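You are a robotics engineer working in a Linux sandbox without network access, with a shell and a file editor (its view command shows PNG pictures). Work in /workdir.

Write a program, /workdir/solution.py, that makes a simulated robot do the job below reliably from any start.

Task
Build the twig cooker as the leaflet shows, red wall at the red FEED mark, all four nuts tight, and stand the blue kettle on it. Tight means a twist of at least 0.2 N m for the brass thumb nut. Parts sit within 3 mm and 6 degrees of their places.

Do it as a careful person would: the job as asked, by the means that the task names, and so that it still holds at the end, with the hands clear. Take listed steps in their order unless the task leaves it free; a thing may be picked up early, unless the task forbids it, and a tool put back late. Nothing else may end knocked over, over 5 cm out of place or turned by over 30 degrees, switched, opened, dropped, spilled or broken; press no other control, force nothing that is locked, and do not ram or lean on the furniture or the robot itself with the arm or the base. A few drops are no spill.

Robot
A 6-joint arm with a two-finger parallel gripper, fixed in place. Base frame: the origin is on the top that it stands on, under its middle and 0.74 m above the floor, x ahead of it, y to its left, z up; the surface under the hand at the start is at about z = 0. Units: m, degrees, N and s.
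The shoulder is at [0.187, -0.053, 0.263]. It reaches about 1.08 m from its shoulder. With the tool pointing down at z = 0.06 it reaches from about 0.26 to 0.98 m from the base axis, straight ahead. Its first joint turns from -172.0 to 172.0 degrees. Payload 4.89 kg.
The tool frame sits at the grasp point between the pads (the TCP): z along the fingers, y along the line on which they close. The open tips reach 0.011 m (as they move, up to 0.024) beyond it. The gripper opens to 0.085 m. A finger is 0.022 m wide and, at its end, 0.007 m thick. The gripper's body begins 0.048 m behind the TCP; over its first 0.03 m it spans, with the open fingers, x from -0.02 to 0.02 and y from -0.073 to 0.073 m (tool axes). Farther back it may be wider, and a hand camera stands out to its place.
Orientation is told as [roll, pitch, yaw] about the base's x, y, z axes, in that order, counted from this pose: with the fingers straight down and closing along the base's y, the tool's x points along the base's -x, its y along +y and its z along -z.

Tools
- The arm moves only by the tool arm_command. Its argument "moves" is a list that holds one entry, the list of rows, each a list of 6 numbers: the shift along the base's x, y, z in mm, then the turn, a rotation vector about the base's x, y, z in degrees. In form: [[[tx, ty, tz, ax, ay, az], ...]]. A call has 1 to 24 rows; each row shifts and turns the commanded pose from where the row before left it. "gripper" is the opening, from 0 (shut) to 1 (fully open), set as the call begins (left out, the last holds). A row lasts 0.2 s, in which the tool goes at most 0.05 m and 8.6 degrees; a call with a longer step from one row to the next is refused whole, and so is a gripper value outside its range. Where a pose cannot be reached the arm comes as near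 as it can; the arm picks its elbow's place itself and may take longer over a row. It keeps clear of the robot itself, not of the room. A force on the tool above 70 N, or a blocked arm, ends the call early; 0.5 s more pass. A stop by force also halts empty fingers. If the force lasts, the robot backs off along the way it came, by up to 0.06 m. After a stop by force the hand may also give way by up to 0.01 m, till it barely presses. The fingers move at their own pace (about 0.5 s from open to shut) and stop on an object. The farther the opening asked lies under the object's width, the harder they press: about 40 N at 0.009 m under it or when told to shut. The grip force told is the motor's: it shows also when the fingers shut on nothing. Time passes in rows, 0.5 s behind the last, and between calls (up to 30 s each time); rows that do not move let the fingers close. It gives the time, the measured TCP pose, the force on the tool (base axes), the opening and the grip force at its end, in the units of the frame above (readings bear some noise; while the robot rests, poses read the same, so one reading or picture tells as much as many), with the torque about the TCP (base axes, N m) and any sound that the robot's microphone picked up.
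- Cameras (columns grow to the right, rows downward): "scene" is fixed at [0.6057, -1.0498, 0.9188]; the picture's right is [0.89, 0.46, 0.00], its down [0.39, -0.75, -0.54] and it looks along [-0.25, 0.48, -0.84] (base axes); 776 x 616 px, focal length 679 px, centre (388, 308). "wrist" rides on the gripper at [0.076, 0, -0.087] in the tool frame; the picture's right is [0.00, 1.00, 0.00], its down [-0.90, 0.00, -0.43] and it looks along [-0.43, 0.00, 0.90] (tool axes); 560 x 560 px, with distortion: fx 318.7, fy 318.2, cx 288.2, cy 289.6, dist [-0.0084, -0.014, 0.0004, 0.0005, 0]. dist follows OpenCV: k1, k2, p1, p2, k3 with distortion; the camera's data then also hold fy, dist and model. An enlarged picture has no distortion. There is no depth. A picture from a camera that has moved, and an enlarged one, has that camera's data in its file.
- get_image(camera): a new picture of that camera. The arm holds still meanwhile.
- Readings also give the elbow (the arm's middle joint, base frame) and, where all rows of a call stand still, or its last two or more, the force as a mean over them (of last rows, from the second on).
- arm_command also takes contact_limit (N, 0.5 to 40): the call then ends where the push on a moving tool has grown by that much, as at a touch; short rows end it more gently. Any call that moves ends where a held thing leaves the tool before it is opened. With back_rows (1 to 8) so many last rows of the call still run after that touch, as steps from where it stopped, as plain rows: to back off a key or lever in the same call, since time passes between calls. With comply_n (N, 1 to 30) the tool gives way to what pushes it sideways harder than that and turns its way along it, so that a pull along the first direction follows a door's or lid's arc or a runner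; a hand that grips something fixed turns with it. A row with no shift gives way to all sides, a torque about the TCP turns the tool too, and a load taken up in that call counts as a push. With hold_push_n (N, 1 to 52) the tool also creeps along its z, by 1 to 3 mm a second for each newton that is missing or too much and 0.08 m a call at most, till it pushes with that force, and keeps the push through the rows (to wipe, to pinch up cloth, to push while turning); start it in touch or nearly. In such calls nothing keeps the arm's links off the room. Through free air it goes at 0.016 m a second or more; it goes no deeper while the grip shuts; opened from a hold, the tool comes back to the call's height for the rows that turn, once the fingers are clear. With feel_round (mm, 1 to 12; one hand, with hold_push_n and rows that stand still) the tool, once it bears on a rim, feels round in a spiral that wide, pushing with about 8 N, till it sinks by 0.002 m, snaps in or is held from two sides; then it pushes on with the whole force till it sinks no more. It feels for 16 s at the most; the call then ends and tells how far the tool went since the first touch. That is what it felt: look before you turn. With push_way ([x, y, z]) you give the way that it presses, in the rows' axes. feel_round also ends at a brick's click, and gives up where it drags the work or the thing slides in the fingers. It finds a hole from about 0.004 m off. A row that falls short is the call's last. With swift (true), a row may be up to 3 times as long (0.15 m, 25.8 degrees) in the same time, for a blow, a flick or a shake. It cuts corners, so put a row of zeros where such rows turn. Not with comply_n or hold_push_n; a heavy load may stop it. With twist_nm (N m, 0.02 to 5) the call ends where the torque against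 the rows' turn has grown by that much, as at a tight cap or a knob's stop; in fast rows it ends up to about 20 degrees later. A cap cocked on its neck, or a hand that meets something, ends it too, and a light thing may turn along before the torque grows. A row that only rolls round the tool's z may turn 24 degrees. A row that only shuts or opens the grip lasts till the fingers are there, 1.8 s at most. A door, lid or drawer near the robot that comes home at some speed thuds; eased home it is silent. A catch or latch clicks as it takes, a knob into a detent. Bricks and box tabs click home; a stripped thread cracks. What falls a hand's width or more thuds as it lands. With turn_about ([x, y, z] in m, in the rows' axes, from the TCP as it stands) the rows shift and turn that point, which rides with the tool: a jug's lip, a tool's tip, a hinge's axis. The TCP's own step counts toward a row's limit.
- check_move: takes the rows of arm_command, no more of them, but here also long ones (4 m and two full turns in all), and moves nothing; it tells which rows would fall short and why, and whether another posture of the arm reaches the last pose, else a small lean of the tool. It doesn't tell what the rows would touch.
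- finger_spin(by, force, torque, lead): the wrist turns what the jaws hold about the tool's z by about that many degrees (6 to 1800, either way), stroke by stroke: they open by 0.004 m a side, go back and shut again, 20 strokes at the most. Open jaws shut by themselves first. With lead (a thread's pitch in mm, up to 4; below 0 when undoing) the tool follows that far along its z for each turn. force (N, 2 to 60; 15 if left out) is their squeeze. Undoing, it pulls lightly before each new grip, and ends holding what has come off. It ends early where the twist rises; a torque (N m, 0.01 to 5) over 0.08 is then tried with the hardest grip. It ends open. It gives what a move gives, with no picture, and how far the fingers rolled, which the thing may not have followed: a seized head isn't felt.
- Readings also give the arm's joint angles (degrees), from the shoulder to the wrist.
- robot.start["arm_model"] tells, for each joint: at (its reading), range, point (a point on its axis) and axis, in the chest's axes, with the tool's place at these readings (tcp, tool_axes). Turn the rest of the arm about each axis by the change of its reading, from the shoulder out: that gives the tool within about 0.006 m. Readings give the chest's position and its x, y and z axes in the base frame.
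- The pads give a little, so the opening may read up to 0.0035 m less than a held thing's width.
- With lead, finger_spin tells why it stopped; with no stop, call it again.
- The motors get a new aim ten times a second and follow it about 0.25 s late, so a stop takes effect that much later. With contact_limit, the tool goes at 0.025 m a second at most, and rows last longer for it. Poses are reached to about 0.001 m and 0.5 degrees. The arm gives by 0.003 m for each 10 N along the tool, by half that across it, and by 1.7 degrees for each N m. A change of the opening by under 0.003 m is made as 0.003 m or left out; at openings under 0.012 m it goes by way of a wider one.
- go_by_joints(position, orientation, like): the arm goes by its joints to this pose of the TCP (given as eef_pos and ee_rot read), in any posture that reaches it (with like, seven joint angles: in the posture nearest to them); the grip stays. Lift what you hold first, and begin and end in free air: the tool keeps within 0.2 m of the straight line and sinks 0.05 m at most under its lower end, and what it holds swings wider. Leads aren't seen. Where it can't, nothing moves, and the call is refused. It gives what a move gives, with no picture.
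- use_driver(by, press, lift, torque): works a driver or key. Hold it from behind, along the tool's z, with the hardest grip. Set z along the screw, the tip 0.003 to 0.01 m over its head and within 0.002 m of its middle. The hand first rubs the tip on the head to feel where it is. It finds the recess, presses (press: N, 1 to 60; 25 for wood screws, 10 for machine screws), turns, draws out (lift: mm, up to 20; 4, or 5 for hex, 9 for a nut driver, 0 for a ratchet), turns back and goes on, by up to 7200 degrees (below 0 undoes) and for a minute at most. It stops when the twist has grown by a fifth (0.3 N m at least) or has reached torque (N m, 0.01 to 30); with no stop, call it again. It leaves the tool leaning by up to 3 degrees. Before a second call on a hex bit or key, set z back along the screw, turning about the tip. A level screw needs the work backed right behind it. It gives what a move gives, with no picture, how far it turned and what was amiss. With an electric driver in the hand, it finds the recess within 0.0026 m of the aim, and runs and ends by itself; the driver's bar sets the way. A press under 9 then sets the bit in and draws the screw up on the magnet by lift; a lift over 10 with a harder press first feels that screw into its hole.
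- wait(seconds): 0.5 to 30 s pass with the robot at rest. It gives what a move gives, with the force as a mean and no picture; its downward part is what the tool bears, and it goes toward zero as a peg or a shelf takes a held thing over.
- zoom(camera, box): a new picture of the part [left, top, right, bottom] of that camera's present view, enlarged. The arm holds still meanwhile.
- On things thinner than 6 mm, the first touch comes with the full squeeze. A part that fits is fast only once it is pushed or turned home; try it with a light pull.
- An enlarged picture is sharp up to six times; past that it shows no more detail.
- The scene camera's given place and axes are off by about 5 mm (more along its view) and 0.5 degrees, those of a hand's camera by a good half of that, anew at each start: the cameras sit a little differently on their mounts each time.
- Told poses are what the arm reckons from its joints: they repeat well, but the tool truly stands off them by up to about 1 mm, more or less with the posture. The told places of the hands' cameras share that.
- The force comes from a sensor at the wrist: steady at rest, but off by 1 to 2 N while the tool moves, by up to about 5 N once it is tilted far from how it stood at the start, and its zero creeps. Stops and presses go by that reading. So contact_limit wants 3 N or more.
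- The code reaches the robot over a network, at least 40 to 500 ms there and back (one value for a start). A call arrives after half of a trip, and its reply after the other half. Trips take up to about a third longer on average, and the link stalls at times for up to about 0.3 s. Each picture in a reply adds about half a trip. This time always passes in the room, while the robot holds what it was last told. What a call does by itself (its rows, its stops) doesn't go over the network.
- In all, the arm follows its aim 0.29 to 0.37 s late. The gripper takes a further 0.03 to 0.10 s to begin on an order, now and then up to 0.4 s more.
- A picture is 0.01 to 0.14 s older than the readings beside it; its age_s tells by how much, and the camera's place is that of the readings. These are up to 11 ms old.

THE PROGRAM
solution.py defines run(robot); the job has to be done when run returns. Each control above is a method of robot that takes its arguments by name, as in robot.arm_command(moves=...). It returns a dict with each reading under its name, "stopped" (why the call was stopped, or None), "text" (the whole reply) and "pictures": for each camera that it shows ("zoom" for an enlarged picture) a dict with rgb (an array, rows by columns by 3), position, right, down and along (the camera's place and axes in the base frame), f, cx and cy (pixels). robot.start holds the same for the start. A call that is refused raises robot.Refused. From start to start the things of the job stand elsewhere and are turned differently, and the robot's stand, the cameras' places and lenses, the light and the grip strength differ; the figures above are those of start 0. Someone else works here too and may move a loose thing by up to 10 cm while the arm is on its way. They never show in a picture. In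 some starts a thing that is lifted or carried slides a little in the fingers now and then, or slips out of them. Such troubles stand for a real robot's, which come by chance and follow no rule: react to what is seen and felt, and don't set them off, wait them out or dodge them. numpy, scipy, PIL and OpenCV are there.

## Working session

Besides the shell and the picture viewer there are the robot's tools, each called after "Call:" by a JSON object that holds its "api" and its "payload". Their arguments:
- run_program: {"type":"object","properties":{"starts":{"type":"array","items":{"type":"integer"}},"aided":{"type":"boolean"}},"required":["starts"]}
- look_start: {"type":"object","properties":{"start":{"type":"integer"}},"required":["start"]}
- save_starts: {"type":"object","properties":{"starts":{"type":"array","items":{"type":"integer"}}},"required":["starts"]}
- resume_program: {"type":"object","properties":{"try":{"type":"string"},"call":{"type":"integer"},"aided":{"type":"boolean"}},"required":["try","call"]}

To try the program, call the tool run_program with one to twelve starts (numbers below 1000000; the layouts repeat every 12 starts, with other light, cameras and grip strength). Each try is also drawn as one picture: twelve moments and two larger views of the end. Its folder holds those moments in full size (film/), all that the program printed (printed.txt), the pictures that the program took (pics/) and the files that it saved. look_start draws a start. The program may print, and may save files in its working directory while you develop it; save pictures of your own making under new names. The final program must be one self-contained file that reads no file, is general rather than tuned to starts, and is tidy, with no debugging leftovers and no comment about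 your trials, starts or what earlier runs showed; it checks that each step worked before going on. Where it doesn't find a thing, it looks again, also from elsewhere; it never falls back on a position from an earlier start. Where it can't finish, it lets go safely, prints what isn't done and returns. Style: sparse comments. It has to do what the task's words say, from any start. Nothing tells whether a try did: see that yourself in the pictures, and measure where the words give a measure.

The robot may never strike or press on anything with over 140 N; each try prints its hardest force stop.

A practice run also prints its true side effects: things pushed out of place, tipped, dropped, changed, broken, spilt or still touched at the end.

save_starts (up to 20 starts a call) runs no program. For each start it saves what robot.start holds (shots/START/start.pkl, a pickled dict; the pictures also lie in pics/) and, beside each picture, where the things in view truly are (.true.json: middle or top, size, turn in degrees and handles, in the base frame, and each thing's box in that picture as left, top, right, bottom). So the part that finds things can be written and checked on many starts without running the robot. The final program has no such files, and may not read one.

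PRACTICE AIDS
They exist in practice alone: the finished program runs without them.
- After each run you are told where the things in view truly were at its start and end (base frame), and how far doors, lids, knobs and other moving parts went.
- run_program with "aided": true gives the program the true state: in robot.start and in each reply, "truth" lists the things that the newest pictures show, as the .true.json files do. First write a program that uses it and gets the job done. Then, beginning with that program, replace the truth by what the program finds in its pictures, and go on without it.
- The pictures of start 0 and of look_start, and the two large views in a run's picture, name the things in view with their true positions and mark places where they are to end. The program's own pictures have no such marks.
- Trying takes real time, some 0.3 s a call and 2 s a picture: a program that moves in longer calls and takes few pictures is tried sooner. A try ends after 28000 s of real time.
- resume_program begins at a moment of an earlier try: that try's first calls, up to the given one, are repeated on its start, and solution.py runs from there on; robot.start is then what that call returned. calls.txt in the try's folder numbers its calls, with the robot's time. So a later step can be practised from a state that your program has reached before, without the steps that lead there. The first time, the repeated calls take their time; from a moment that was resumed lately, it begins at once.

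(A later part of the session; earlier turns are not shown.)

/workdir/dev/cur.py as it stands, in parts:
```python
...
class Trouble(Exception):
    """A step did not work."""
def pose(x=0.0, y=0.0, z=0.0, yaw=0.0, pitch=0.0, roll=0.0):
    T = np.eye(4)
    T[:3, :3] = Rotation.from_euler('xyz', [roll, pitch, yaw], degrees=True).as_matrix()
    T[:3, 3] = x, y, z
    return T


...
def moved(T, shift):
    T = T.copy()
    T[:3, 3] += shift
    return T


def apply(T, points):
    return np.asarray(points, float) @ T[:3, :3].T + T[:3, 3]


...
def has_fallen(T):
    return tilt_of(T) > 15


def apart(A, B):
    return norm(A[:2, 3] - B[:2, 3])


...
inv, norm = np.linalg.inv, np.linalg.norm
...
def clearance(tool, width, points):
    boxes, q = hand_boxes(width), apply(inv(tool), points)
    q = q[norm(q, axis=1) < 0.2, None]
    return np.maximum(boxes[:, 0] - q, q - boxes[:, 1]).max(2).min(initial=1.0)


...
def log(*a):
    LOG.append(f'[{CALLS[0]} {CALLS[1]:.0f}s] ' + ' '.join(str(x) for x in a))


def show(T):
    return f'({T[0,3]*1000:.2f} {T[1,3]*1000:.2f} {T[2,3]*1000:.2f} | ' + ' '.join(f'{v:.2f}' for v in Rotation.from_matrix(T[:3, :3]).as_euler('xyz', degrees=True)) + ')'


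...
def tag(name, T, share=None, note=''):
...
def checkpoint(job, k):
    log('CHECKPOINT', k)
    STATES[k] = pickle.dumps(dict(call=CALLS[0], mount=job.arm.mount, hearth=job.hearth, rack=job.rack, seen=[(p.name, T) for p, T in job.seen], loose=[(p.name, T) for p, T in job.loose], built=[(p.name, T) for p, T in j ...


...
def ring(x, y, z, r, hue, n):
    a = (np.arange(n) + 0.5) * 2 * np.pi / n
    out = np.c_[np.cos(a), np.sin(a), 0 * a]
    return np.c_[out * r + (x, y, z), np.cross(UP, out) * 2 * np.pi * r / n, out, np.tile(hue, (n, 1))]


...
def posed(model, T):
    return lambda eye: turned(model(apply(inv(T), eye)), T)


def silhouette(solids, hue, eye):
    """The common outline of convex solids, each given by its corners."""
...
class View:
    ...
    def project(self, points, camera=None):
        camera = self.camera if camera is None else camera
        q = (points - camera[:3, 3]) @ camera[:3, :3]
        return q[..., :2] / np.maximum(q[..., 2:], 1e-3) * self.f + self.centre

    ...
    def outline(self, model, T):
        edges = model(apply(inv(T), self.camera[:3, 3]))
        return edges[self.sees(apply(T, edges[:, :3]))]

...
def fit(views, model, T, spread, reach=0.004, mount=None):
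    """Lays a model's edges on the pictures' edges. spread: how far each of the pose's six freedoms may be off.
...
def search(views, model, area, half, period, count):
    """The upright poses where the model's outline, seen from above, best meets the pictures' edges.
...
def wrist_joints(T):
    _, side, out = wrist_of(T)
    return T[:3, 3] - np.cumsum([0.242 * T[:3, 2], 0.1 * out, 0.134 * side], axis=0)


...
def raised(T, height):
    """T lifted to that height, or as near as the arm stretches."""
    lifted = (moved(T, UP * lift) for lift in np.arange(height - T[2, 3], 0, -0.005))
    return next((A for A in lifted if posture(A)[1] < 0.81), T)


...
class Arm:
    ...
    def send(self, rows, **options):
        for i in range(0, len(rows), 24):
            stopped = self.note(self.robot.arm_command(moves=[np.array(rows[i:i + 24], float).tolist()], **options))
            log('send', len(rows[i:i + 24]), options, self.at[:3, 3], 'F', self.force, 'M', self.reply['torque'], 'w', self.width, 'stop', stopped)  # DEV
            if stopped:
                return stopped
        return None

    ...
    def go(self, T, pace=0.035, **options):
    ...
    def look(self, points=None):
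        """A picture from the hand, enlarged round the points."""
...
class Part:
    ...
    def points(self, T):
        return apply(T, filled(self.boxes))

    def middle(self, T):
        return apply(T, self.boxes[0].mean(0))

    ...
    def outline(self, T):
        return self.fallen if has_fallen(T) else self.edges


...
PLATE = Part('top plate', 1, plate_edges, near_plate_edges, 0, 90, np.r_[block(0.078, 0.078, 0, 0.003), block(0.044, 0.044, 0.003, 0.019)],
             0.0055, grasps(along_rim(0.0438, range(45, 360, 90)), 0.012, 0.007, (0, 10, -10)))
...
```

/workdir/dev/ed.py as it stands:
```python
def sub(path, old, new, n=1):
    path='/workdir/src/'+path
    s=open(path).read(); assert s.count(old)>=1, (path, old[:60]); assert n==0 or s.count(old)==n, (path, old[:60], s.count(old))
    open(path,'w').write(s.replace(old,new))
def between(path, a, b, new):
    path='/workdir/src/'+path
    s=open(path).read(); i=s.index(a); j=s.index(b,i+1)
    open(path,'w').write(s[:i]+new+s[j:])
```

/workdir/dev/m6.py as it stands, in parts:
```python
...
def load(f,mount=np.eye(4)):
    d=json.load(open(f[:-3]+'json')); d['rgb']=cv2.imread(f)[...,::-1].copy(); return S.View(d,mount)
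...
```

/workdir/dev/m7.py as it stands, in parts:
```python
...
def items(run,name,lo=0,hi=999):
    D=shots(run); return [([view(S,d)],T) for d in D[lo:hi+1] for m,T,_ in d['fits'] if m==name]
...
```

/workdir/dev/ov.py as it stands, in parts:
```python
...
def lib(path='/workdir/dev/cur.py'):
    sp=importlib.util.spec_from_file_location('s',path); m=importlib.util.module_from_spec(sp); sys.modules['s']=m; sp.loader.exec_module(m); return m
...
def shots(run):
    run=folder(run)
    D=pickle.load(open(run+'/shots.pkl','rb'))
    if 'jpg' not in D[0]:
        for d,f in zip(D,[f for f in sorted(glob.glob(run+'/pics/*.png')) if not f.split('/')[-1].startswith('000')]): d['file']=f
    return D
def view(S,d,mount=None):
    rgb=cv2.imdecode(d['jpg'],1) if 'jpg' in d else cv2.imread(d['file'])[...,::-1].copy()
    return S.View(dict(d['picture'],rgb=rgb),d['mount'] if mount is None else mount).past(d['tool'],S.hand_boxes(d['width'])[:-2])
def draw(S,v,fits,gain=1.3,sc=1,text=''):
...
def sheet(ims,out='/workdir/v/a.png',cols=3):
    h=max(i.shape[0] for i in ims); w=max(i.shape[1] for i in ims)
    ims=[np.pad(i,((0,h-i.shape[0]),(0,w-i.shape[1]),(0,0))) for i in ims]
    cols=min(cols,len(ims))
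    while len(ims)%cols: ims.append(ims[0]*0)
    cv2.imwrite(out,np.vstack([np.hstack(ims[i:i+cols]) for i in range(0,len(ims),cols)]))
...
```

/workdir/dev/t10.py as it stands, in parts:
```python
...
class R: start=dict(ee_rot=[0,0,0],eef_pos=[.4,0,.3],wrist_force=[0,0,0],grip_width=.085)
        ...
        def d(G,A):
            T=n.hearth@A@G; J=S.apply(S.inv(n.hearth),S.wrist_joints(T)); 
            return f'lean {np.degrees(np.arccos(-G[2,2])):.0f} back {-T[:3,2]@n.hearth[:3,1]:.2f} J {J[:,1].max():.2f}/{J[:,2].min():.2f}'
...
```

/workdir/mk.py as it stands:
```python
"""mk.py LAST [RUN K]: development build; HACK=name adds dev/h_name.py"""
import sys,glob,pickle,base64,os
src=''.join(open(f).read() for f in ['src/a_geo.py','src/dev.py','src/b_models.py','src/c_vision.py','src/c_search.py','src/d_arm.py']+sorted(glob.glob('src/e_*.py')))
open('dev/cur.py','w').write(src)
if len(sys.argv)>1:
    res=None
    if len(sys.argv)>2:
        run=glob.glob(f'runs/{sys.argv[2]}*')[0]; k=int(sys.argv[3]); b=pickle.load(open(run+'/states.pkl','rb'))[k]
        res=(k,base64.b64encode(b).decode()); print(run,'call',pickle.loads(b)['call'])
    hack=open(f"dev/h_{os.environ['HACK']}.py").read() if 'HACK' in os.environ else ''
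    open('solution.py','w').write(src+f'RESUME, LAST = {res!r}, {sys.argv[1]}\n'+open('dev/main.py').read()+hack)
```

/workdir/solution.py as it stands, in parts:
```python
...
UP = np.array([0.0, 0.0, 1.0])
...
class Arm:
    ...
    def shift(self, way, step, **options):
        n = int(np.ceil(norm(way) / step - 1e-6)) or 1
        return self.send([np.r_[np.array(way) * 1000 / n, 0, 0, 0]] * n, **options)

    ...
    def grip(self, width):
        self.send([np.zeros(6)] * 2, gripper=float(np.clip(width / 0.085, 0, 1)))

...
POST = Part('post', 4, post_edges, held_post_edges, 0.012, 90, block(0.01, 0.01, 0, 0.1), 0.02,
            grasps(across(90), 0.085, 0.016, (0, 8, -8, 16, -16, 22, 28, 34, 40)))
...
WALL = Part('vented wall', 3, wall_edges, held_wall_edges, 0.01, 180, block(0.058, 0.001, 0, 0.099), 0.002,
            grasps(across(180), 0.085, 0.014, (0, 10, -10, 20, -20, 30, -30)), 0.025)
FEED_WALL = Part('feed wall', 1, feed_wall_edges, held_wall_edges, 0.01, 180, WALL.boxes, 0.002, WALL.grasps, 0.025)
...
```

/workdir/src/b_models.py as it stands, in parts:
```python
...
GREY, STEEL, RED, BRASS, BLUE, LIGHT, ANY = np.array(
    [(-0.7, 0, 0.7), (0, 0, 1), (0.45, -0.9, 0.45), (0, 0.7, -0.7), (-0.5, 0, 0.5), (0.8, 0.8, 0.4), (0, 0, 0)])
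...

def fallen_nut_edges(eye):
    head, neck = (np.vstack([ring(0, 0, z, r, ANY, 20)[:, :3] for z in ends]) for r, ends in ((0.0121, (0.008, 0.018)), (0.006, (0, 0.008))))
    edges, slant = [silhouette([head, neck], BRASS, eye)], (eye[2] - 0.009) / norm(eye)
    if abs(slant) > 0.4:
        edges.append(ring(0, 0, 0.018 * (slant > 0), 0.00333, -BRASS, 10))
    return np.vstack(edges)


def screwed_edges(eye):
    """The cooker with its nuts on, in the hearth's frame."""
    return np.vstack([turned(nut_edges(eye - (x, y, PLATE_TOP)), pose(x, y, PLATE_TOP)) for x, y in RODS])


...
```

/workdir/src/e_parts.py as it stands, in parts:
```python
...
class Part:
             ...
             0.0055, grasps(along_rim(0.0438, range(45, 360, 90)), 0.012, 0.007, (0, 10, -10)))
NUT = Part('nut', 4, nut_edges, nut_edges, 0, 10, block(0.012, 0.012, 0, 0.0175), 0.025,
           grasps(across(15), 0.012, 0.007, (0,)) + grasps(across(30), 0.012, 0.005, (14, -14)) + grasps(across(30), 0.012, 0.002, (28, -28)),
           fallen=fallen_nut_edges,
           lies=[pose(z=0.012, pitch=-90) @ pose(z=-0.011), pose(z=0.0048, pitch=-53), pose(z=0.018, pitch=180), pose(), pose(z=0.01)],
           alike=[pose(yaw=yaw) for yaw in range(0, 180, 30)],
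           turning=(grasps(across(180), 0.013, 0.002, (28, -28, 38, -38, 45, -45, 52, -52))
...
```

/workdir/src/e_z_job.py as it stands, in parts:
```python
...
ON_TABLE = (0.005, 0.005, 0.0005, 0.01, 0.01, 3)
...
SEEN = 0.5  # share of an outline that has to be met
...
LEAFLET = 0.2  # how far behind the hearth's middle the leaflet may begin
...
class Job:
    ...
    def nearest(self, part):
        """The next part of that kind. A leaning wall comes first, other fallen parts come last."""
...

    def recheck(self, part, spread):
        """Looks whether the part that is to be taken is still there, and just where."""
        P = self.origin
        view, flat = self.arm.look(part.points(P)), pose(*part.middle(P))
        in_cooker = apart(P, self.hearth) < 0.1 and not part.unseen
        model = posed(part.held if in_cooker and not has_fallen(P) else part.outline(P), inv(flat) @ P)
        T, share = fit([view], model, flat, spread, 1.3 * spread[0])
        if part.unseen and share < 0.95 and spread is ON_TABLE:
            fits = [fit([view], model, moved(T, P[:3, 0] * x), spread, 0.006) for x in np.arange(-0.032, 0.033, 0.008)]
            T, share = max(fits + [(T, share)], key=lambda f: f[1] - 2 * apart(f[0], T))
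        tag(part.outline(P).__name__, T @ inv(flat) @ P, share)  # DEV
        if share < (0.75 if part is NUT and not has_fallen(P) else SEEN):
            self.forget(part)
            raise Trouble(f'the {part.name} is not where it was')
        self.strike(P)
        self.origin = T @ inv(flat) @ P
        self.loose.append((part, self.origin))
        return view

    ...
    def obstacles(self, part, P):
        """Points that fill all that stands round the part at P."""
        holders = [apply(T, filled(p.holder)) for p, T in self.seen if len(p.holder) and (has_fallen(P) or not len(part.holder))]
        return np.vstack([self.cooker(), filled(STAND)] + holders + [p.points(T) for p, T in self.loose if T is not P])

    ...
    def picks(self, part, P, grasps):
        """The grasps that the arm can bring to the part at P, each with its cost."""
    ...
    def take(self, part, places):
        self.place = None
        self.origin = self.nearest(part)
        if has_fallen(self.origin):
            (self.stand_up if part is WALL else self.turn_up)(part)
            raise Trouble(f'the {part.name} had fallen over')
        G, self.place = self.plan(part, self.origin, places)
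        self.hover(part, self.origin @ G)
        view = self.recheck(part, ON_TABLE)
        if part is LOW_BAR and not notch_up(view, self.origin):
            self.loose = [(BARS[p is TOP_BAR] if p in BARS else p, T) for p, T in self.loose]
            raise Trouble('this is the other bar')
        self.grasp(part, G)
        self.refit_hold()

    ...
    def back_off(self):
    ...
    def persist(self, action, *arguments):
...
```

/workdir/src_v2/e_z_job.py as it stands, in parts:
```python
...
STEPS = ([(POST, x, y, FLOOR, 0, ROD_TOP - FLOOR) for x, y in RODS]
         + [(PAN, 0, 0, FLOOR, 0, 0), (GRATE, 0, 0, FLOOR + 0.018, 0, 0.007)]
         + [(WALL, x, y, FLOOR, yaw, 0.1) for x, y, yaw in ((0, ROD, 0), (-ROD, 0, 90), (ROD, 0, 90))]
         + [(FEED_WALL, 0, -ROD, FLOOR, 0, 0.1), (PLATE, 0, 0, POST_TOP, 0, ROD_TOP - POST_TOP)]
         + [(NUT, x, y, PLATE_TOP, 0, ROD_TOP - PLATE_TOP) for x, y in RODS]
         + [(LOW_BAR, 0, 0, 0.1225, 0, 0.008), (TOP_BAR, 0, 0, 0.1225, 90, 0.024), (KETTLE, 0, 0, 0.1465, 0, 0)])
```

```bash
cd /workdir && sed -n '/def effort/,/def picks/p' src/e_z_job.py && python - <<'E'
import glob,re,collections
D=collections.defaultdict(list)
for run in glob.glob('runs/01[25]_start*')+glob.glob('runs/020_start*'):
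    n=0
    for l in open(run+'/log.txt'):
        if '] plan' in l: n=0
        m=re.search(r'\] fit nut_edges \([^)]*\) ([\d.]+) shot (\d+) (in hand|placed)?',l)
        if m and not m.group(3):
            n+=1; D[min(n,3)].append((float(m.group(1)),run[5:8]+'/'+run.split('start')[-1]+'/'+m.group(2)))
for k,v in sorted(D.items()): print(k,len(v),[x for x in sorted(v) if x[0]>0.4][:9])
E
cat > /tmp/q.py <<'E'
import sys; sys.path.insert(0,'/workdir/dev')
from ov import *
S=lib(); S.log=lambda *a:None
class R: start=dict(ee_rot=[0,0,0],eef_pos=[.4,0,.3],wrist_force=[0,0,0],grip_width=.085)
s=pickle.loads(pickle.load(open('/workdir/runs/020_start100/states.pkl','rb'))[10])
by={p.name:p for p in S.PARTS}; j=S.Job(R); j.hearth=s['hearth']; j.loose=[(by[m],T) for m,T in s['loose']]; j.built=[(by[m],T) for m,T in s['built']]; j.seen=list(j.loose)
P=j.origin=j.nearest(S.PLATE); ar=j.obstacles(S.PLATE,P)
for c,G in sorted(j.picks(S.PLATE,P,S.PLATE.grasps),key=lambda x:x[0])[:5]:
    J=S.wrist_joints(P@G); print(round(c,2),round(G[2,2],3),S.clearance(P@G,0.0215,ar).round(4),S.apply(S.inv(j.hearth),J)[:,1:].round(2).ravel())
E
python /tmp/q.py
```

```text
    def effort(self, part, tool, points, margin):
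        """What it costs to bring the open hand there, by its lean, its lack of room and the twist of the wrist."""
        opening, joints = part.width + 0.016, wrist_joints(tool)
        if tool[2, 2] > -0.45 or not (in_reach(tool) and in_reach(moved(tool, UP * 0.14))):
            return np.inf
        if apply(tool, filled(hand_boxes(opening), 1))[:, 2].min() < 0 or joints[:, 2].min() < 0.08:
            return np.inf
        room = min(clearance(tool, opening, points), norm(points - joints[:, None], axis=2).min() - 0.07)
        behind = apply(inv(self.hearth), joints[joints[:, 2] < 0.3])[:, 1].max(initial=0) - LEAFLET
        return ((1 + tool[2, 2]) * 30 + max(0, margin - room) * 2000 + CRAMPED * (room < 0) + max(0, behind) * 200
                + abs(posture(tool)[2]) / 200)

    def picks(self, part, P, grasps):
1 145 [(0.74, '020/102/178'), (0.77, '020/106/116'), (0.81, '012/31/106'), (0.81, '015/39/115'), (0.85, '012/24/135'), (0.85, '012/31/112'), (0.85, '012/34/113'), (0.85, '015/24/100'), (0.85, '015/31/152')]
2 141 [(0.5, '020/102/179'), (0.76, '015/36/101'), (0.8, '020/108/100'), (0.84, '012/24/136'), (0.84, '015/24/101'), (0.92, '012/31/107'), (0.92, '012/31/110'), (0.92, '012/31/113'), (0.92, '015/29/124')]
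3 135 [(0.54, '020/102/180'), (0.71, '020/108/101'), (0.88, '012/24/137'), (0.88, '015/36/102'), (0.92, '015/24/102'), (0.92, '015/46/124'), (0.96, '012/31/114'), (0.96, '020/106/118'), (1.0, '012/24/152')]
1.28 -0.985 0.0442 [0.04 0.27 0.08 0.28 0.2  0.28]
1.55 -0.985 0.0295 [0.04 0.27 0.08 0.26 0.2  0.26]
1.84 -0.985 0.0377 [0.04 0.27 0.08 0.26 0.2  0.26]
1.9 -0.985 0.0501 [0.04 0.27 0.08 0.28 0.2  0.28]
5.83 -1.0 0.0225 [0.07 0.27 0.1  0.27 0.23 0.27]
```

```bash
cd /workdir && python - <<'E'
import sys; sys.path.insert(0,'dev')
from ed import *
f='e_z_job.py'
sub(f,'''        behind = apply(inv(self.hearth), joints[joints[:, 2] < 0.3])[:, 1].max(initial=0) - LEAFLET
''','''        _, y, z = apply(inv(self.hearth), joints).T
        behind = np.minimum(y - LEAFLET - 0.15 * z, 0.4 - z).max()
''')
sub(f,'''        if share < (0.75 if part is NUT and not has_fallen(P) else SEEN):
''','''        flipped = part is NUT and not has_fallen(P) and fit([view], part.fallen, P @ UPSIDE_DOWN, spread, 0.006)[1] > share + 0.1
        if share < SEEN or flipped:
''')
sub('e_parts.py','pose(z=0.018, pitch=180), pose()','UPSIDE_DOWN, pose()')
sub('e_parts.py',"NUT = Part(","UPSIDE_DOWN = pose(z=0.018, pitch=180)\nNUT = Part(")
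E
python mk.py; cat > dev/t11.py <<'E'
# rechecks on logged shots: flipped-nut test and sheet ends
import sys,re,collections; sys.path.insert(0,'/workdir/dev')
from ov import *
S=lib(); S.log=lambda *a:None
out=[]
for r in sorted(glob.glob('/workdir/runs/020_start*')+glob.glob('/workdir/runs/015_start*')):
    D=shots(r.split('/')[-1]); n=0
    for l in open(r+'/log.txt'):
        if '] plan' in l: n=0
        m=re.search(r'\] fit (\w+) \([^)]*\) ([\d.]+) shot (\d+) (in hand|placed|hearth)?',l)
        if not m or m.group(4): continue
        n+=1; name,k=m.group(1),int(m.group(3)); 
        if float(m.group(2))<0.45: continue
        P=[f[1] for f in D[k]['fits'] if f[0]==name][0]; tag=r.split('start')[-1]+'/'+str(k)
        if name=='nut_edges' and sys.argv[1]=='nut':
            v=view(S,D[k]); sp=S.ON_TABLE if n<3 else (0.002,0.002,0.0005,0.01,0.01,1)
            out.append((round(S.fit([v],S.NUT.fallen,P@S.UPSIDE_DOWN,sp,0.006)[1]-float(m.group(2)),2),n,tag))
        if name in('wall_edges','feed_wall_edges','bar_edges') and n<3 and sys.argv[1]=='sheet':
            v=view(S,D[k]); flat=S.pose(*P[:3,3]); model=S.posed(getattr(S,name),S.inv(flat)@P)
            for dx in (0,0.025):
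                T,share=S.fit([v],model,S.moved(flat,P[:3,0]*dx),S.ON_TABLE,0.0065)
                if share<0.95:
                    fits=[S.fit([v],model,S.moved(T,P[:3,0]*x),S.ON_TABLE,0.006) for x in np.arange(-0.032,0.033,0.008)]
                    T,share=max(fits+[(T,share)],key=lambda f:f[1]-2*S.apart(f[0],T))
                e=S.apart(T,flat)
                out.append((round(e*1000,1),dx,n,name[:4],tag,round(share,2)))
if sys.argv[1]=='nut': print(len(out),sorted(out)[::-1][:12])
else:
    for dx in (0,0.025):
        o=sorted([x for x in out if x[1]==dx])[::-1]; print(dx,len(o),sum(x[0]>2 for x in o),o[:10])
E
python dev/t10.py > /tmp/a.txt & (python dev/t11.py nut; python dev/t11.py sheet); wait; cat /tmp/a.txt
```

```text
287 [(-0.06, 2, '102/179'), (-0.13, 1, '102/178'), (-0.15, 3, '102/180'), (-0.36, 1, '100/148'), (-0.41, 1, '31/152'), (-0.41, 1, '101/121'), (-0.43, 1, '44/115'), (-0.43, 1, '36/132'), (-0.44, 1, '26/116'), (-0.44, 1, '109/115'), (-0.44, 1, '102/116'), (-0.46, 1, '36/116')]
0 284 4 [(24.9, 0, 1, 'wall', '107/61', 1.0), (24.5, 0, 2, 'wall', '107/62', 1.0), (24.3, 0, 2, 'wall', '107/89', 0.92), (24.0, 0, 2, 'feed', '37/85', 0.88), (0.7, 0, 2, 'feed', '46/91', 1.0), (0.3, 0, 2, 'bar_', '44/173', 1.0), (0.2, 0, 1, 'feed', '31/83', 1.0), (0.2, 0, 1, 'feed', '29/91', 0.57), (0.2, 0, 1, 'feed', '26/84', 1.0), (0.1, 0, 2, 'wall', '107/111', 1.0)]
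0.025 284 18 [(63.9, 0.025, 2, 'bar_', '106/166', 1.0), (63.3, 0.025, 2, 'bar_', '44/165', 1.0), (49.0, 0.025, 2, 'feed', '110/85', 0.86), (49.0, 0.025, 1, 'feed', '29/91', 0.67), (35.6, 0.025, 1, 'wall', '111/59', 0.97), (27.2, 0.025, 2, 'wall', '107/89', 0.79), (25.9, 0.025, 1, 'wall', '107/88', 0.87), (25.9, 0.025, 1, 'bar_', '104/181', 0.97), (25.8, 0.025, 2, 'bar_', '44/173', 0.97), (25.0, 0.025, 2, 'wall', '101/77', 0.91)]
100 | 28s
101 | 27s
102 | 28s
103 | 29s
104 | 27s
105 | 26s
106 | 26s
107 | 27s
108 | 27s
109 | 25s | 17: lean 16 back 0.20 J 0.21/0.50 -> lean 20 back 0.00 J 0.16/0.49
110 | 28s
111 | 28s
```

```bash
cd /workdir && python - <<'E'
import sys; sys.path.insert(0,'dev')
from ov import *
S=lib(); S.log=lambda *a:None; ims=[]
D=shots('020_start102')
for k in (178,179,180):
    v=view(S,D[k]); P=D[k]['fits'][0][1]
    T,sh=S.fit([v],S.NUT.fallen,P@S.UPSIDE_DOWN,S.ON_TABLE,0.006)
    print(S.show(P),S.show(T),sh)
    im=draw(S,v,[(S.NUT.fallen,T)],text=f'{k} {sh:.2f}'); u=v.project(T[None,:3,3])[0].astype(int); 
    ims.append(cv2.resize(im,(440,440)))
sheet(ims,cols=3)
E
```

```text
(434.49 -652.04 -0.14 | 0.00 -0.00 91.06) (435.30 -653.00 18.15 | 180.00 -0.00 -88.09) 0.6111111111111112
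(433.96 -650.81 -0.04 | 0.00 -0.00 91.06) (435.55 -653.64 18.02 | 180.00 -0.00 -88.39) 0.4444444444444444
(433.68 -649.89 -0.20 | 0.00 -0.00 91.06) (435.29 -652.58 18.12 | 180.00 -0.00 -88.79) 0.3611111111111111
```

View /workdir/v/a.png

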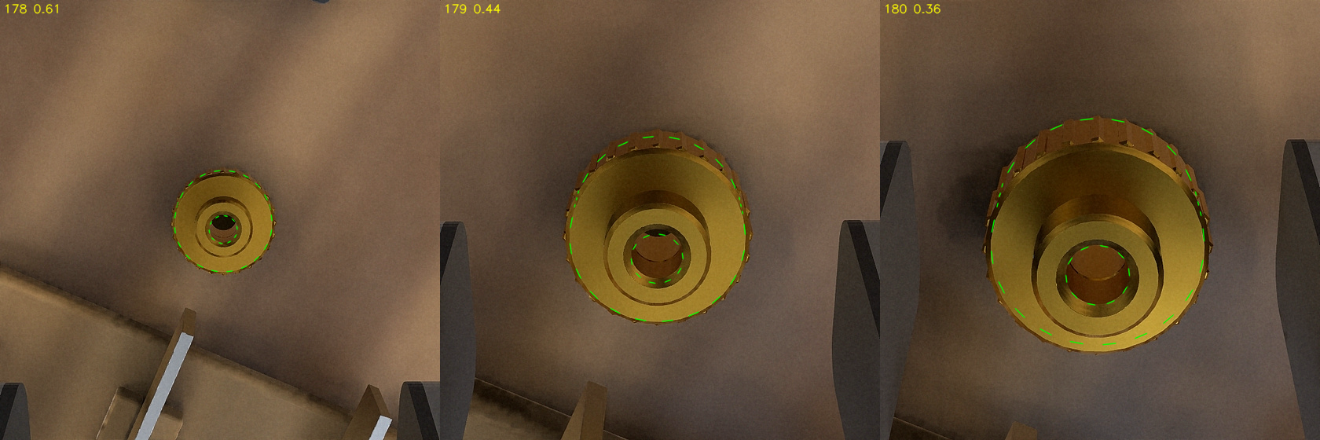

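```bash
cd /workdir && python - <<'E'
import sys,itertools; sys.path.insert(0,'dev')
from ov import *
S=lib(); S.log=lambda *a:None
D=shots('020_start102'); cases=[([view(S,D[k])],S.pose(0.4355,-0.653)@S.UPSIDE_DOWN,S.ON_TABLE) for k in (178,179,180,169,173)]
D=shots('020_start101'); V=[view(S,D[k]) for k in (157,159,161,162,165)]
m=S.posed(S.fallen_nut_edges,S.NUT.lies[0]); T=S.search(V,m,S.pose(0.676,-0.028),(0.02,0.02),360,1)[0][0]@S.NUT.lies[0]
cases.append((V,T,S.TUMBLED))
res=[]
for r,lo,hi,b in itertools.product((0.0121,0.0123,0.0125),(0.008,0.0086,0.0092),(0.018,0.0174),(0.0037,0.0041)):
    def model(eye):
        head,neck=(np.vstack([S.ring(0,0,z,rr,S.ANY,20)[:,:3] for z in ends]) for rr,ends in ((r,(lo,hi)),(0.006,(0.0005,0.008))))
        e,sl=[S.silhouette([head,neck],S.BRASS,eye)],(eye[2]-0.009)/S.norm(eye)
        if abs(sl)>0.4: e.append(S.ring(0,0,0.018*(sl>0),0.00333 if sl>0 else b,-S.BRASS,10))
        return np.vstack(e)
    sh=[S.fit(v,model,T,sp,0.006)[1] for v,T,sp in cases]; res.append((round(np.mean(sh),3),r,lo,hi,b,np.round(sh,2)))
for x in sorted(res,key=lambda x:-x[0])[:6]: print(*x)
E
```

```text
0.751 0.0125 0.008 0.0174 0.0041 [0.56 0.67 0.64 0.86 0.89 0.89]
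0.733 0.0121 0.0086 0.0174 0.0041 [0.61 0.56 0.56 0.83 0.97 0.87]
0.732 0.0121 0.008 0.0174 0.0041 [0.61 0.56 0.53 0.86 0.97 0.86]
0.728 0.0121 0.0086 0.0174 0.0037 [0.58 0.47 0.56 0.89 1.   0.87]
0.727 0.0125 0.008 0.018 0.0041 [0.53 0.67 0.64 0.83 0.86 0.84]
0.725 0.0123 0.0092 0.018 0.0037 [0.72 0.47 0.47 0.89 0.94 0.85]
```

```bash
cd /workdir && python - <<'E'
import sys; sys.path.insert(0,'dev')
from ed import *
between('b_models.py','def fallen_nut_edges','def screwed_edges','''def fallen_nut_edges(eye):
    head, neck = (np.vstack([ring(0, 0, z, r, ANY, 20)[:, :3] for z in ends]) for r, ends in ((0.0124, (0.008, 0.0174)), (0.006, (0, 0.008))))
    edges, slant = [silhouette([head, neck], BRASS, eye)], (eye[2] - 0.009) / norm(eye)
    if abs(slant) > 0.4:
        edges.append(ring(0, 0, 0.018, 0.00333, -BRASS, 10) if slant > 0 else ring(0, 0, 0, 0.0041, -BRASS, 10))
    return np.vstack(edges)


''')
f='e_z_job.py'
sub(f,"self.arm.look(part.points(P)), pose(*part.middle(P))","self.arm.look(None if has_fallen(P) else part.points(P)), pose(*part.middle(P))")
sub(f,"[1] > share + 0.1","[1] > share - 0.12")
sub(f,"key=lambda f: f[1] - 2 * apart(f[0], T))","key=lambda f: f[1] * len(view.outline(model, f[0])) - 100 * apart(f[0], T))")
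E
sed -i 's/key=lambda f:f\[1\]-2\*S.apart(f\[0\],T))/key=lambda f:f[1]*len(v.outline(model,f[0]))-100*S.apart(f[0],T))/' dev/t11.py; python mk.py; python dev/t11.py nut & python dev/t11.py sheet; wait
```

```text
287 [(0.03, 2, '102/179'), (-0.02, 1, '102/178'), (-0.18, 3, '102/180'), (-0.38, 1, '29/155'), (-0.39, 1, '29/139'), (-0.4, 1, '36/132'), (-0.42, 1, '44/148'), (-0.42, 1, '39/147'), (-0.42, 1, '110/100'), (-0.44, 1, '45/150'), (-0.44, 1, '104/106'), (-0.45, 1, '26/100')]
0 284 3 [(13.4, 0, 1, 'wall', '107/61', 0.95), (8.7, 0, 2, 'wall', '107/62', 0.89), (8.0, 0, 2, 'feed', '37/85', 0.77), (0.7, 0, 2, 'feed', '46/91', 1.0), (0.3, 0, 2, 'bar_', '44/173', 1.0), (0.2, 0, 1, 'feed', '31/83', 1.0), (0.2, 0, 1, 'feed', '29/91', 0.57), (0.2, 0, 1, 'feed', '26/84', 1.0), (0.1, 0, 2, 'wall', '107/111', 1.0), (0.1, 0, 2, 'wall', '105/69', 1.0)]
0.025 284 8 [(33.0, 0.025, 1, 'feed', '29/91', 0.62), (25.9, 0.025, 1, 'bar_', '104/181', 0.97), (25.8, 0.025, 2, 'bar_', '44/173', 0.97), (9.1, 0.025, 2, 'wall', '107/122', 0.98), (8.8, 0.025, 1, 'wall', '107/132', 0.98), (8.8, 0.025, 1, 'wall', '107/110', 1.0), (8.7, 0.025, 2, 'wall', '107/62', 0.89), (3.4, 0.025, 1, 'wall', '107/61', 0.82), (0.7, 0.025, 2, 'feed', '46/91', 1.0), (0.3, 0.025, 2, 'bar_', '104/182', 1.0)]
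```

```bash
cd /workdir && python - <<'E'
import sys; sys.path.insert(0,'dev')
from ed import *
f='e_z_job.py'
between(f,'    def recheck(','        tag(part.outline(P)','''    def recheck(self, part, spread, slack=0):
        """Looks whether the part that is to be taken is still there, and just where. A sheet may be off lengthwise by slack."""
        P, flat = self.origin, pose(*part.middle(self.origin))
        view = self.arm.look(None if has_fallen(P) else np.vstack([part.points(P @ pose(x)) for x in (-slack, slack)]))
        in_cooker = apart(P, self.hearth) < 0.1 and not part.unseen
        model = posed(part.held if in_cooker and not has_fallen(P) else part.outline(P), inv(flat) @ P)
        T, share = fit([view], model, flat, spread, 1.3 * spread[0])
        if slack and share < 0.95:
            fits = [fit([view], model, moved(T, P[:3, 0] * x), spread, 0.006) for x in np.linspace(-slack, slack, 9)]
            T, share = max(fits, key=lambda f: f[1] * len(view.outline(model, f[0])) - 100 * apart(f[0], T))
''')
sub(f,"[1] > share - 0.12","[1] > share - 0.2")
sub(f,"view = self.recheck(part, ON_TABLE)","view = self.recheck(part, ON_TABLE, 0.032 if part.unseen else 0)")
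E
cat > dev/h_nut.py <<'E'


def HACK(job):
    """Sets nuts down on their sides or heads, then lets the job find and fit them."""
    arm = job.arm
    rng = np.random.default_rng(int(abs(job.robot.start['eef_pos'][0]) * 1e4))
    for n in range(4):
        job.origin, job.tried = None, []
        part, place, entry = STEPS[11 + n]
        places = [pose(*place) @ pose(yaw=turn) for turn in range(0, 360, 30)]
        try:
            job.take(part, places)
            arm.go(raised(arm.at, 0.12))
            arm.send([(0, 0, 20, 0, 0, 0)] * 3, gripper=(part.width + 0.004) / 0.085)
            job.part = None
            log('NOTE dropped')
        except Trouble as trouble:
            log('NOTE drop failed', trouble)
            job.back_off()
        origin, first = job.origin, [True]
        job.loose.append((part, origin))

        def install(*a):
            if first:
                job.origin = origin
                first.clear()
            job.install(*a)
        checkpoint(job, 11 + n)
        job.persist(install, *STEPS[11 + n])
    raise Trouble('done')
E
python mk.py 18; sed -n '/def take/,/def let_go/p' src/e_z_job.py
```

```text
    def take(self, part, places):
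        self.place = None
        self.origin = self.nearest(part)
        if has_fallen(self.origin):
            (self.stand_up if part is WALL else self.turn_up)(part)
            raise Trouble(f'the {part.name} had fallen over')
        G, self.place = self.plan(part, self.origin, places)
        self.hover(part, self.origin @ G)
        view = self.recheck(part, ON_TABLE, 0.032 if part.unseen else 0)
        if part is LOW_BAR and not notch_up(view, self.origin):
            self.loose = [(BARS[p is TOP_BAR] if p in BARS else p, T) for p, T in self.loose]
            raise Trouble('this is the other bar')
        self.grasp(part, G)
        self.refit_hold()

    def lift(self):
        """Lifts the part, first drawing it out if it stands under the robot's stand."""
        points = self.part.points(self.origin)
        out = STAND[0, 1, 0] + 0.012 - points[abs(points[:, 1]) < STAND[0, 1, 1] + 0.01, 0].min(initial=1)
        if out > 0:
            self.arm.move(UP * 0.004, 0.002)
            self.arm.move((out, 0, 0), 0.005)
            self.origin = moved(self.origin, (out, 0, 0))
        self.arm.move(UP * 0.04, 0.005)

    def let_go(self, part):
```

```bash
cd /workdir && rm dev/h_nut.py && cat > dev/inj.py <<'E'


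def HACK(job):
    """Lets chosen parts fall once, just after they are lifted."""
    arm, real, done = job.arm, job.refit_hold, set()
    rng = np.random.default_rng(int(abs(job.robot.start['eef_pos'][0]) * 1e4) + int(job.arm.reply['time_s'] * 100))

    def refit():
        k, part = len(job.built), job.part
        if k in DROPS and k not in done:
            done.add(k)
            way, up = np.zeros(3), rng.uniform(0.02, 0.1)
            if part is POST:
                a = rng.uniform(0, 2 * np.pi)
                way, up = np.array([np.cos(a), np.sin(a), 0]) * rng.uniform(0.012, 0.04), 0.09
            if part is WALL:
                near = [T for p, T in job.loose if p in (WALL, FEED_WALL) and apart(T, job.origin) < 0.06]
                if near:
                    way, up = (near[0] - job.origin)[:3, 3] * 0.04, rng.uniform(0.01, 0.06)
            if part is NUT:
                up = rng.uniform(0.05, 0.11)
            arm.shift(UP * up, 0.03)
            arm.shift(way, 0.03)
            if part is NUT:
                arm.go(arm.at @ pose(pitch=rng.uniform(-25, 25)))
            arm.send([(0, 0, 20, 0, 0, 0)] * 3, gripper=(part.width + 0.004) / 0.085)
            arm.grip(0)
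            log('NOTE DROPPED')
            raise Trouble('dropped')
        return real()
    job.refit_hold = refit
E
(echo "DROPS = {0, 2, 6, 7}"; cat dev/inj.py) > dev/h_pw.py; (echo "DROPS = {11, 12, 13, 14}"; cat dev/inj.py) > dev/h_nut.py; HACK=pw python mk.py 8; python -c "
import ast;ast.parse(open('/workdir/solution.py').read())"; python -m pyflakes solution.py 2>/dev/null | head
```

```text
(no output)
```

Call:
{"api": "run_program", "payload": {"starts": [132,133,134,135,137,139], "aided": true}}

```text
start 132: the program ran to its end; ended at 922 s after 430 calls; force stops 0; side effects: none; picture: runs/022_start132/film.png
truly, at the start (base frame, m): cooker hearth middle [0.278, -0.517, 0.065], turned 85.0 degrees; grooved post middle [0.353, -0.955, 0.062], turned 62.0 degrees; grooved post middle [0.377, -0.911, 0.062], turned 62.0 degrees; grooved post middle [0.292, -0.922, 0.062], turned 62.0 degrees; grooved post middle [0.315, -0.878, 0.062], turned 62.0 degrees; feed wall middle [0.393, -0.727, 0.06], turned 86.0 degrees; vented wall middle [0.343, -0.723, 0.06], turned 86.0 degrees; vented wall middle [0.293, -0.719, 0.06], turned 86.0 degrees; vented wall middle [0.243, -0.715, 0.06], turned 86.0 degrees; ash pan middle [0.446, -0.292, 0.012], turned 84.0 degrees; fire grate middle [0.448, -0.118, 0.014], turned 95.0 degrees; top plate middle [0.239, -0.276, 0.01], turned 87.0 degrees; pot bar middle [0.493, -0.735, 0.022], turned 86.0 degrees; pot bar middle [0.444, -0.731, 0.022], turned 86.0 degrees; blue billy kettle middle [0.198, -0.107, 0.06], turned 167.0 degrees; brass thumb nut middle [0.503, -0.608, 0.009], turned 83.0 degrees
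truly, at the end (base frame, m): cooker hearth middle [0.278, -0.517, 0.065], turned 85.0 degrees; grooved post middle [0.337, -0.456, 0.062], turned 86.0 degrees; grooved post middle [0.207, -0.446, 0.062], turned 85.0 degrees; grooved post middle [0.196, -0.576, 0.062], turned -6.0 degrees; grooved post middle [0.326, -0.587, 0.062], turned -95.0 degrees; feed wall middle [0.39, -0.727, 0.06], turned 86.0 degrees; vented wall middle [0.261, -0.582, 0.062], turned 175.0 degrees; vented wall middle [0.207, -0.709, 0.022], turned 86.0 degrees; vented wall middle [0.201, -0.511, 0.062], turned 85.0 degrees; ash pan middle [0.267, -0.517, 0.024], turned 57.0 degrees; fire grate middle [0.267, -0.517, 0.044], turned 85.0 degrees; top plate middle [0.239, -0.276, 0.01], turned 87.0 degrees; pot bar middle [0.49, -0.735, 0.022], turned 86.0 degrees; pot bar middle [0.44, -0.731, 0.022], turned 86.0 degrees; blue billy kettle middle [0.198, -0.107, 0.06], turned 167.0 degrees; brass thumb nut middle [0.503, -0.608, 0.009], turned 83.0 degrees
dropped; trying again
dropped; trying again
the post is out of reach; trying again
solution.py:1158: UserWarning: Gimbal lock detected. Setting third angle to zero since it is not possible to uniquely determine all angles.
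  G, goal = self.best(part, options, CRAMPED)
the post had fallen over; trying again
the post had fallen over; trying again
the post has turned the hand; trying again
the arm did not get to [ 0.266 -0.516  0.196]: stopped in row 8: the held thing left the tool; the commanded pose is now the measured one; trying again
the grate is not where it was; trying again
dropped; trying again
dropped; trying again

start 133: the program ran to its end; ended at 596 s after 333 calls; force stops 0; side effects: none; picture: runs/022_start133/film.png
truly, at the start (base frame, m): cooker hearth middle [0.309, -0.528, 0.065], turned 75.0 degrees; grooved post middle [0.358, -0.946, 0.062], turned 81.0 degrees; grooved post middle [0.366, -0.897, 0.062], turned 81.0 degrees; grooved post middle [0.289, -0.936, 0.062], turned 81.0 degrees; grooved post middle [0.297, -0.886, 0.062], turned 81.0 degrees; feed wall middle [0.385, -0.761, 0.06], turned 92.0 degrees; vented wall middle [0.335, -0.763, 0.06], turned 92.0 degrees; vented wall middle [0.285, -0.764, 0.06], turned 92.0 degrees; vented wall middle [0.235, -0.766, 0.06], turned 92.0 degrees; ash pan middle [0.429, -0.313, 0.012], turned 73.0 degrees; fire grate middle [0.429, -0.127, 0.014], turned 85.0 degrees; top plate middle [0.261, -0.284, 0.01], turned 92.0 degrees; pot bar middle [0.486, -0.758, 0.022], turned 92.0 degrees; pot bar middle [0.436, -0.76, 0.022], turned 92.0 degrees; blue billy kettle middle [0.25, -0.092, 0.06], turned 161.0 degrees; brass thumb nut middle [0.496, -0.598, 0.009], turned 87.0 degrees
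truly, at the end (base frame, m): cooker hearth middle [0.309, -0.528, 0.065], turned 75.0 degrees; grooved post middle [0.344, -0.605, 0.062], turned -16.0 degrees; grooved post middle [0.252, -0.445, 0.062], turned 75.0 degrees; grooved post middle [0.378, -0.48, 0.062], turned 75.0 degrees; grooved post middle [0.219, -0.571, 0.062], turned 74.0 degrees; feed wall middle [0.385, -0.761, 0.06], turned 92.0 degrees; vented wall middle [0.335, -0.763, 0.06], turned 92.0 degrees; vented wall middle [0.282, -0.588, 0.062], turned 165.0 degrees; vented wall middle [0.235, -0.508, 0.062], turned 75.0 degrees; ash pan middle [0.298, -0.525, 0.024], turned 41.0 degrees; fire grate middle [0.298, -0.525, 0.044], turned 74.0 degrees; top plate middle [0.261, -0.284, 0.01], turned 92.0 degrees; pot bar middle [0.485, -0.758, 0.022], turned 92.0 degrees; pot bar middle [0.435, -0.76, 0.022], turned 92.0 degrees; blue billy kettle middle [0.25, -0.092, 0.06], turned 161.0 degrees; brass thumb nut middle [0.496, -0.598, 0.009], turned 87.0 degrees
dropped; trying again
dropped; trying again
dropped; trying again
dropped; trying again

start 134: the program ran to its end; ended at 337 s after 205 calls; force stops 0; side effects: none; picture: runs/022_start134/film.png
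truly, at the start (base frame, m): cooker hearth middle [0.506, -0.31, 0.065], turned 8.0 degrees; grooved post middle [0.083, -0.489, 0.062], turned 9.0 degrees; grooved post middle [0.133, -0.481, 0.062], turned 9.0 degrees; grooved post middle [0.072, -0.42, 0.062], turned 9.0 degrees; grooved post middle [0.121, -0.412, 0.062], turned 9.0 degrees; feed wall middle [0.241, -0.401, 0.06], turned 3.0 degrees; vented wall middle [0.238, -0.351, 0.06], turned 3.0 degrees; vented wall middle [0.235, -0.302, 0.06], turned 3.0 degrees; vented wall middle [0.232, -0.252, 0.06], turned 3.0 degrees; ash pan middle [0.684, -0.443, 0.012], turned 2.0 degrees; fire grate middle [0.835, -0.45, 0.014], turned 12.0 degrees; top plate middle [0.713, -0.235, 0.01], turned -1.0 degrees; pot bar middle [0.246, -0.502, 0.022], turned 3.0 degrees; pot bar middle [0.243, -0.452, 0.022], turned 3.0 degrees; blue billy kettle middle [0.89, -0.28, 0.06], turned 72.0 degrees; brass thumb nut middle [0.36, -0.416, 0.009], turned 6.0 degrees
truly, at the end (base frame, m): cooker hearth middle [0.506, -0.31, 0.065], turned 8.0 degrees; grooved post middle [0.083, -0.473, 0.062], turned 8.0 degrees; grooved post middle [0.133, -0.481, 0.062], turned 9.0 degrees; grooved post middle [0.559, -0.225, 0.062], turned 8.0 degrees; grooved post middle [0.43, -0.244, 0.062], turned 98.0 degrees; feed wall middle [0.241, -0.401, 0.06], turned 3.0 degrees; vented wall middle [0.238, -0.351, 0.06], turned 3.0 degrees; vented wall middle [0.235, -0.302, 0.06], turned 3.0 degrees; vented wall middle [0.232, -0.252, 0.06], turned 3.0 degrees; ash pan middle [0.684, -0.443, 0.012], turned 2.0 degrees; fire grate middle [0.835, -0.45, 0.014], turned 12.0 degrees; top plate middle [0.713, -0.235, 0.01], turned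 -1.0 degrees; pot bar middle [0.246, -0.502, 0.022], turned 3.0 degrees; pot bar middle [0.243, -0.452, 0.022], turned 3.0 degrees; blue billy kettle middle [0.89, -0.28, 0.06], turned 72.0 degrees; brass thumb nut middle [0.36, -0.416, 0.009], turned 6.0 degrees
dropped; trying again
dropped; trying again
the arm did not get to [ 0.084 -0.472  0.191]: None; trying again
the arm did not get to [ 0.095 -0.42   0.309]: None; trying again
the arm did not get to [ 0.095 -0.42   0.309]: None; trying again
the arm did not get to [ 0.095 -0.42   0.309]: None; trying again
the arm did not get to [ 0.095 -0.42   0.309]: None; trying again
the arm did not get to [ 0.095 -0.42   0.309]: None; trying again
the arm did not get to [ 0.095 -0.42   0.309]: None; trying again
the arm did not get to [ 0.095 -0.42   0.309]: None; trying again
the arm did not get to [ 0.095 -0.42   0.309]: None; trying again
the arm did not get to [ 0.095 -0.42   0.309]: None; trying again
the arm did not get to [ 0.095 -0.42   0.309]: None
^^^^^^^^^^^^^^
  File "solution.py", line 1326, in persist
    raise Trouble('giving up')
<run_path>.Trouble: giving up

start 135: the program ran to its end; ended at 671 s after 387 calls; force stops 0; side effects: none; picture: runs/022_start135/film.png
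truly, at the start (base frame, m): cooker hearth middle [0.554, 0.098, 0.065], turned 46.0 degrees; grooved post middle [0.329, -0.225, 0.062], turned 49.0 degrees; grooved post middle [0.362, -0.187, 0.062], turned 49.0 degrees; grooved post middle [0.276, -0.179, 0.062], turned 49.0 degrees; grooved post middle [0.309, -0.141, 0.062], turned 49.0 degrees; feed wall middle [0.419, -0.069, 0.06], turned 37.0 degrees; vented wall middle [0.389, -0.029, 0.06], turned 37.0 degrees; vented wall middle [0.359, 0.011, 0.06], turned 37.0 degrees; vented wall middle [0.329, 0.051, 0.06], turned 37.0 degrees; ash pan middle [0.821, 0.165, 0.012], turned 49.0 degrees; fire grate middle [0.872, 0.337, 0.014], turned 20.0 degrees; top plate middle [0.66, 0.303, 0.01], turned 48.0 degrees; pot bar middle [0.48, -0.15, 0.022], turned 37.0 degrees; pot bar middle [0.45, -0.11, 0.022], turned 37.0 degrees; blue billy kettle middle [0.728, 0.49, 0.06], turned 135.0 degrees; brass thumb nut middle [0.606, -0.088, 0.009], turned 35.0 degrees
truly, at the end (base frame, m): cooker hearth middle [0.554, 0.098, 0.065], turned 46.0 degrees; grooved post middle [0.549, 0.013, 0.062], turned 47.0 degrees; grooved post middle [0.638, 0.108, 0.062], turned 46.0 degrees; grooved post middle [0.544, 0.198, 0.062], turned 136.0 degrees; grooved post middle [0.454, 0.103, 0.062], turned 138.0 degrees; feed wall middle [0.422, -0.072, 0.06], turned 37.0 degrees; vented wall middle [0.503, 0.058, 0.062], turned -44.0 degrees; vented wall middle [0.308, 0.075, 0.021], turned 37.0 degrees; vented wall middle [0.498, 0.15, 0.062], turned 47.0 degrees; ash pan middle [0.547, 0.106, 0.024], turned 31.0 degrees; fire grate middle [0.546, 0.106, 0.044], turned -82.0 degrees; top plate middle [0.66, 0.303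, 0.01], turned 48.0 degrees; pot bar middle [0.481, -0.153, 0.022], turned 37.0 degrees; pot bar middle [0.451, -0.112, 0.022], turned 37.0 degrees; blue billy kettle middle [0.728, 0.49, 0.06], turned 135.0 degrees; brass thumb nut middle [0.606, -0.088, 0.009], turned 35.0 degrees
dropped; trying again
dropped; trying again
stopped in row 8: the held thing left the tool; the commanded pose is now the measured one; trying again
dropped; trying again
dropped; trying again
the vented wall had fallen over; trying again
the arm did not get to [0.359 0.009 0.28 ]: stopped in row 6: the held thing left the tool; the commanded pose is now the measured one; trying again

start 137: the program ran to its end; ended at 638 s after 357 calls; force stops 0; side effects: none; picture: runs/022_start137/film.png
truly, at the start (base frame, m): cooker hearth middle [0.547, 0.148, 0.065], turned 40.0 degrees; grooved post middle [0.332, -0.212, 0.062], turned 34.0 degrees; grooved post middle [0.373, -0.184, 0.062], turned 34.0 degrees; grooved post middle [0.292, -0.154, 0.062], turned 34.0 degrees; grooved post middle [0.334, -0.126, 0.062], turned 34.0 degrees; feed wall middle [0.439, -0.052, 0.06], turned 44.0 degrees; vented wall middle [0.404, -0.016, 0.06], turned 44.0 degrees; vented wall middle [0.37, 0.02, 0.06], turned 44.0 degrees; vented wall middle [0.335, 0.056, 0.06], turned 44.0 degrees; ash pan middle [0.787, 0.158, 0.012], turned 49.0 degrees; fire grate middle [0.934, 0.323, 0.014], turned 55.0 degrees; top plate middle [0.698, 0.312, 0.01], turned 39.0 degrees; pot bar middle [0.508, -0.125, 0.022], turned 44.0 degrees; pot bar middle [0.474, -0.089, 0.022], turned 44.0 degrees; blue billy kettle middle [0.756, 0.505, 0.06], turned 128.0 degrees; brass thumb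 nut middle [0.636, 0.032, 0.009], turned 24.0 degrees
truly, at the end (base frame, m): cooker hearth middle [0.547, 0.148, 0.065], turned 40.0 degrees; grooved post middle [0.631, 0.149, 0.062], turned -140.0 degrees; grooved post middle [0.531, 0.065, 0.062], turned 41.0 degrees; grooved post middle [0.448, 0.165, 0.062], turned 130.0 degrees; grooved post middle [0.548, 0.248, 0.062], turned 131.0 degrees; feed wall middle [0.441, -0.054, 0.06], turned 44.0 degrees; vented wall middle [0.49, 0.114, 0.062], turned -50.0 degrees; vented wall middle [0.498, 0.206, 0.062], turned 40.0 degrees; vented wall middle [0.285, 0.102, 0.006], turned 54.0 degrees; ash pan middle [0.54, 0.157, 0.024], turned 75.0 degrees; fire grate middle [0.54, 0.157, 0.044], turned 40.0 degrees; top plate middle [0.698, 0.312, 0.01], turned 39.0 degrees; pot bar middle [0.508, -0.126, 0.022], turned 44.0 degrees; pot bar middle [0.474, -0.089, 0.022], turned 44.0 degrees; blue billy kettle middle [0.756, 0.505, 0.06], turned 128.0 degrees; brass thumb nut middle [0.636, 0.032, 0.009], turned 24.0 degrees
dropped; trying again
dropped; trying again
dropped; trying again
dropped; trying again
the vented wall had fallen over; trying again

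start 139: the program ran to its end; ended at 847 s after 420 calls; force stops 0; side effects: none; picture: runs/022_start139/film.png
truly, at the start (base frame, m): cooker hearth middle [0.323, -0.534, 0.065], turned 97.0 degrees; grooved post middle [0.426, -0.9, 0.062], turned 101.0 degrees; grooved post middle [0.416, -0.85, 0.062], turned 101.0 degrees; grooved post middle [0.357, -0.913, 0.062], turned 101.0 degrees; grooved post middle [0.347, -0.863, 0.062], turned 101.0 degrees; feed wall middle [0.378, -0.72, 0.06], turned 98.0 degrees; vented wall middle [0.329, -0.727, 0.06], turned 98.0 degrees; vented wall middle [0.279, -0.734, 0.06], turned 98.0 degrees; vented wall middle [0.23, -0.741, 0.06], turned 98.0 degrees; ash pan middle [0.441, -0.304, 0.012], turned 84.0 degrees; fire grate middle [0.46, -0.15, 0.014], turned 78.0 degrees; top plate middle [0.235, -0.319, 0.01], turned 79.0 degrees; pot bar middle [0.479, -0.706, 0.022], turned 98.0 degrees; pot bar middle [0.429, -0.713, 0.022], turned 98.0 degrees; blue billy kettle middle [0.299, -0.125, 0.06], turned -179.0 degrees; brass thumb nut middle [0.496, -0.612, 0.009], turned 85.0 degrees
truly, at the end (base frame, m): cooker hearth middle [0.323, -0.534, 0.065], turned 97.0 degrees; grooved post middle [0.384, -0.593, 0.062], turned 98.0 degrees; grooved post middle [0.256, -0.608, 0.062], turned 97.0 degrees; grooved post middle [0.369, -0.464, 0.062], turned 97.0 degrees; grooved post middle [0.24, -0.478, 0.062], turned 96.0 degrees; feed wall middle [0.374, -0.72, 0.06], turned 98.0 degrees; vented wall middle [0.325, -0.728, 0.06], turned 98.0 degrees; vented wall middle [0.32, -0.601, 0.062], turned -173.0 degrees; vented wall middle [0.248, -0.543, 0.062], turned 97.0 degrees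; ash pan middle [0.312, -0.536, 0.024], turned 145.0 degrees; fire grate middle [0.312, -0.536, 0.044], turned 96.0 degrees; top plate middle [0.235, -0.319, 0.01], turned 79.0 degrees; pot bar middle [0.475, -0.706, 0.022], turned 98.0 degrees; pot bar middle [0.425, -0.713, 0.022], turned 98.0 degrees; blue billy kettle middle [0.299, -0.125, 0.06], turned -179.0 degrees; brass thumb nut middle [0.496, -0.612, 0.009], turned 85.0 degrees
dropped; trying again
dropped; trying again
the ash pan is not in its place; trying again
dropped; trying again
the vented wall had fallen over; trying again
dropped; trying again
the vented wall had fallen over; trying again
```

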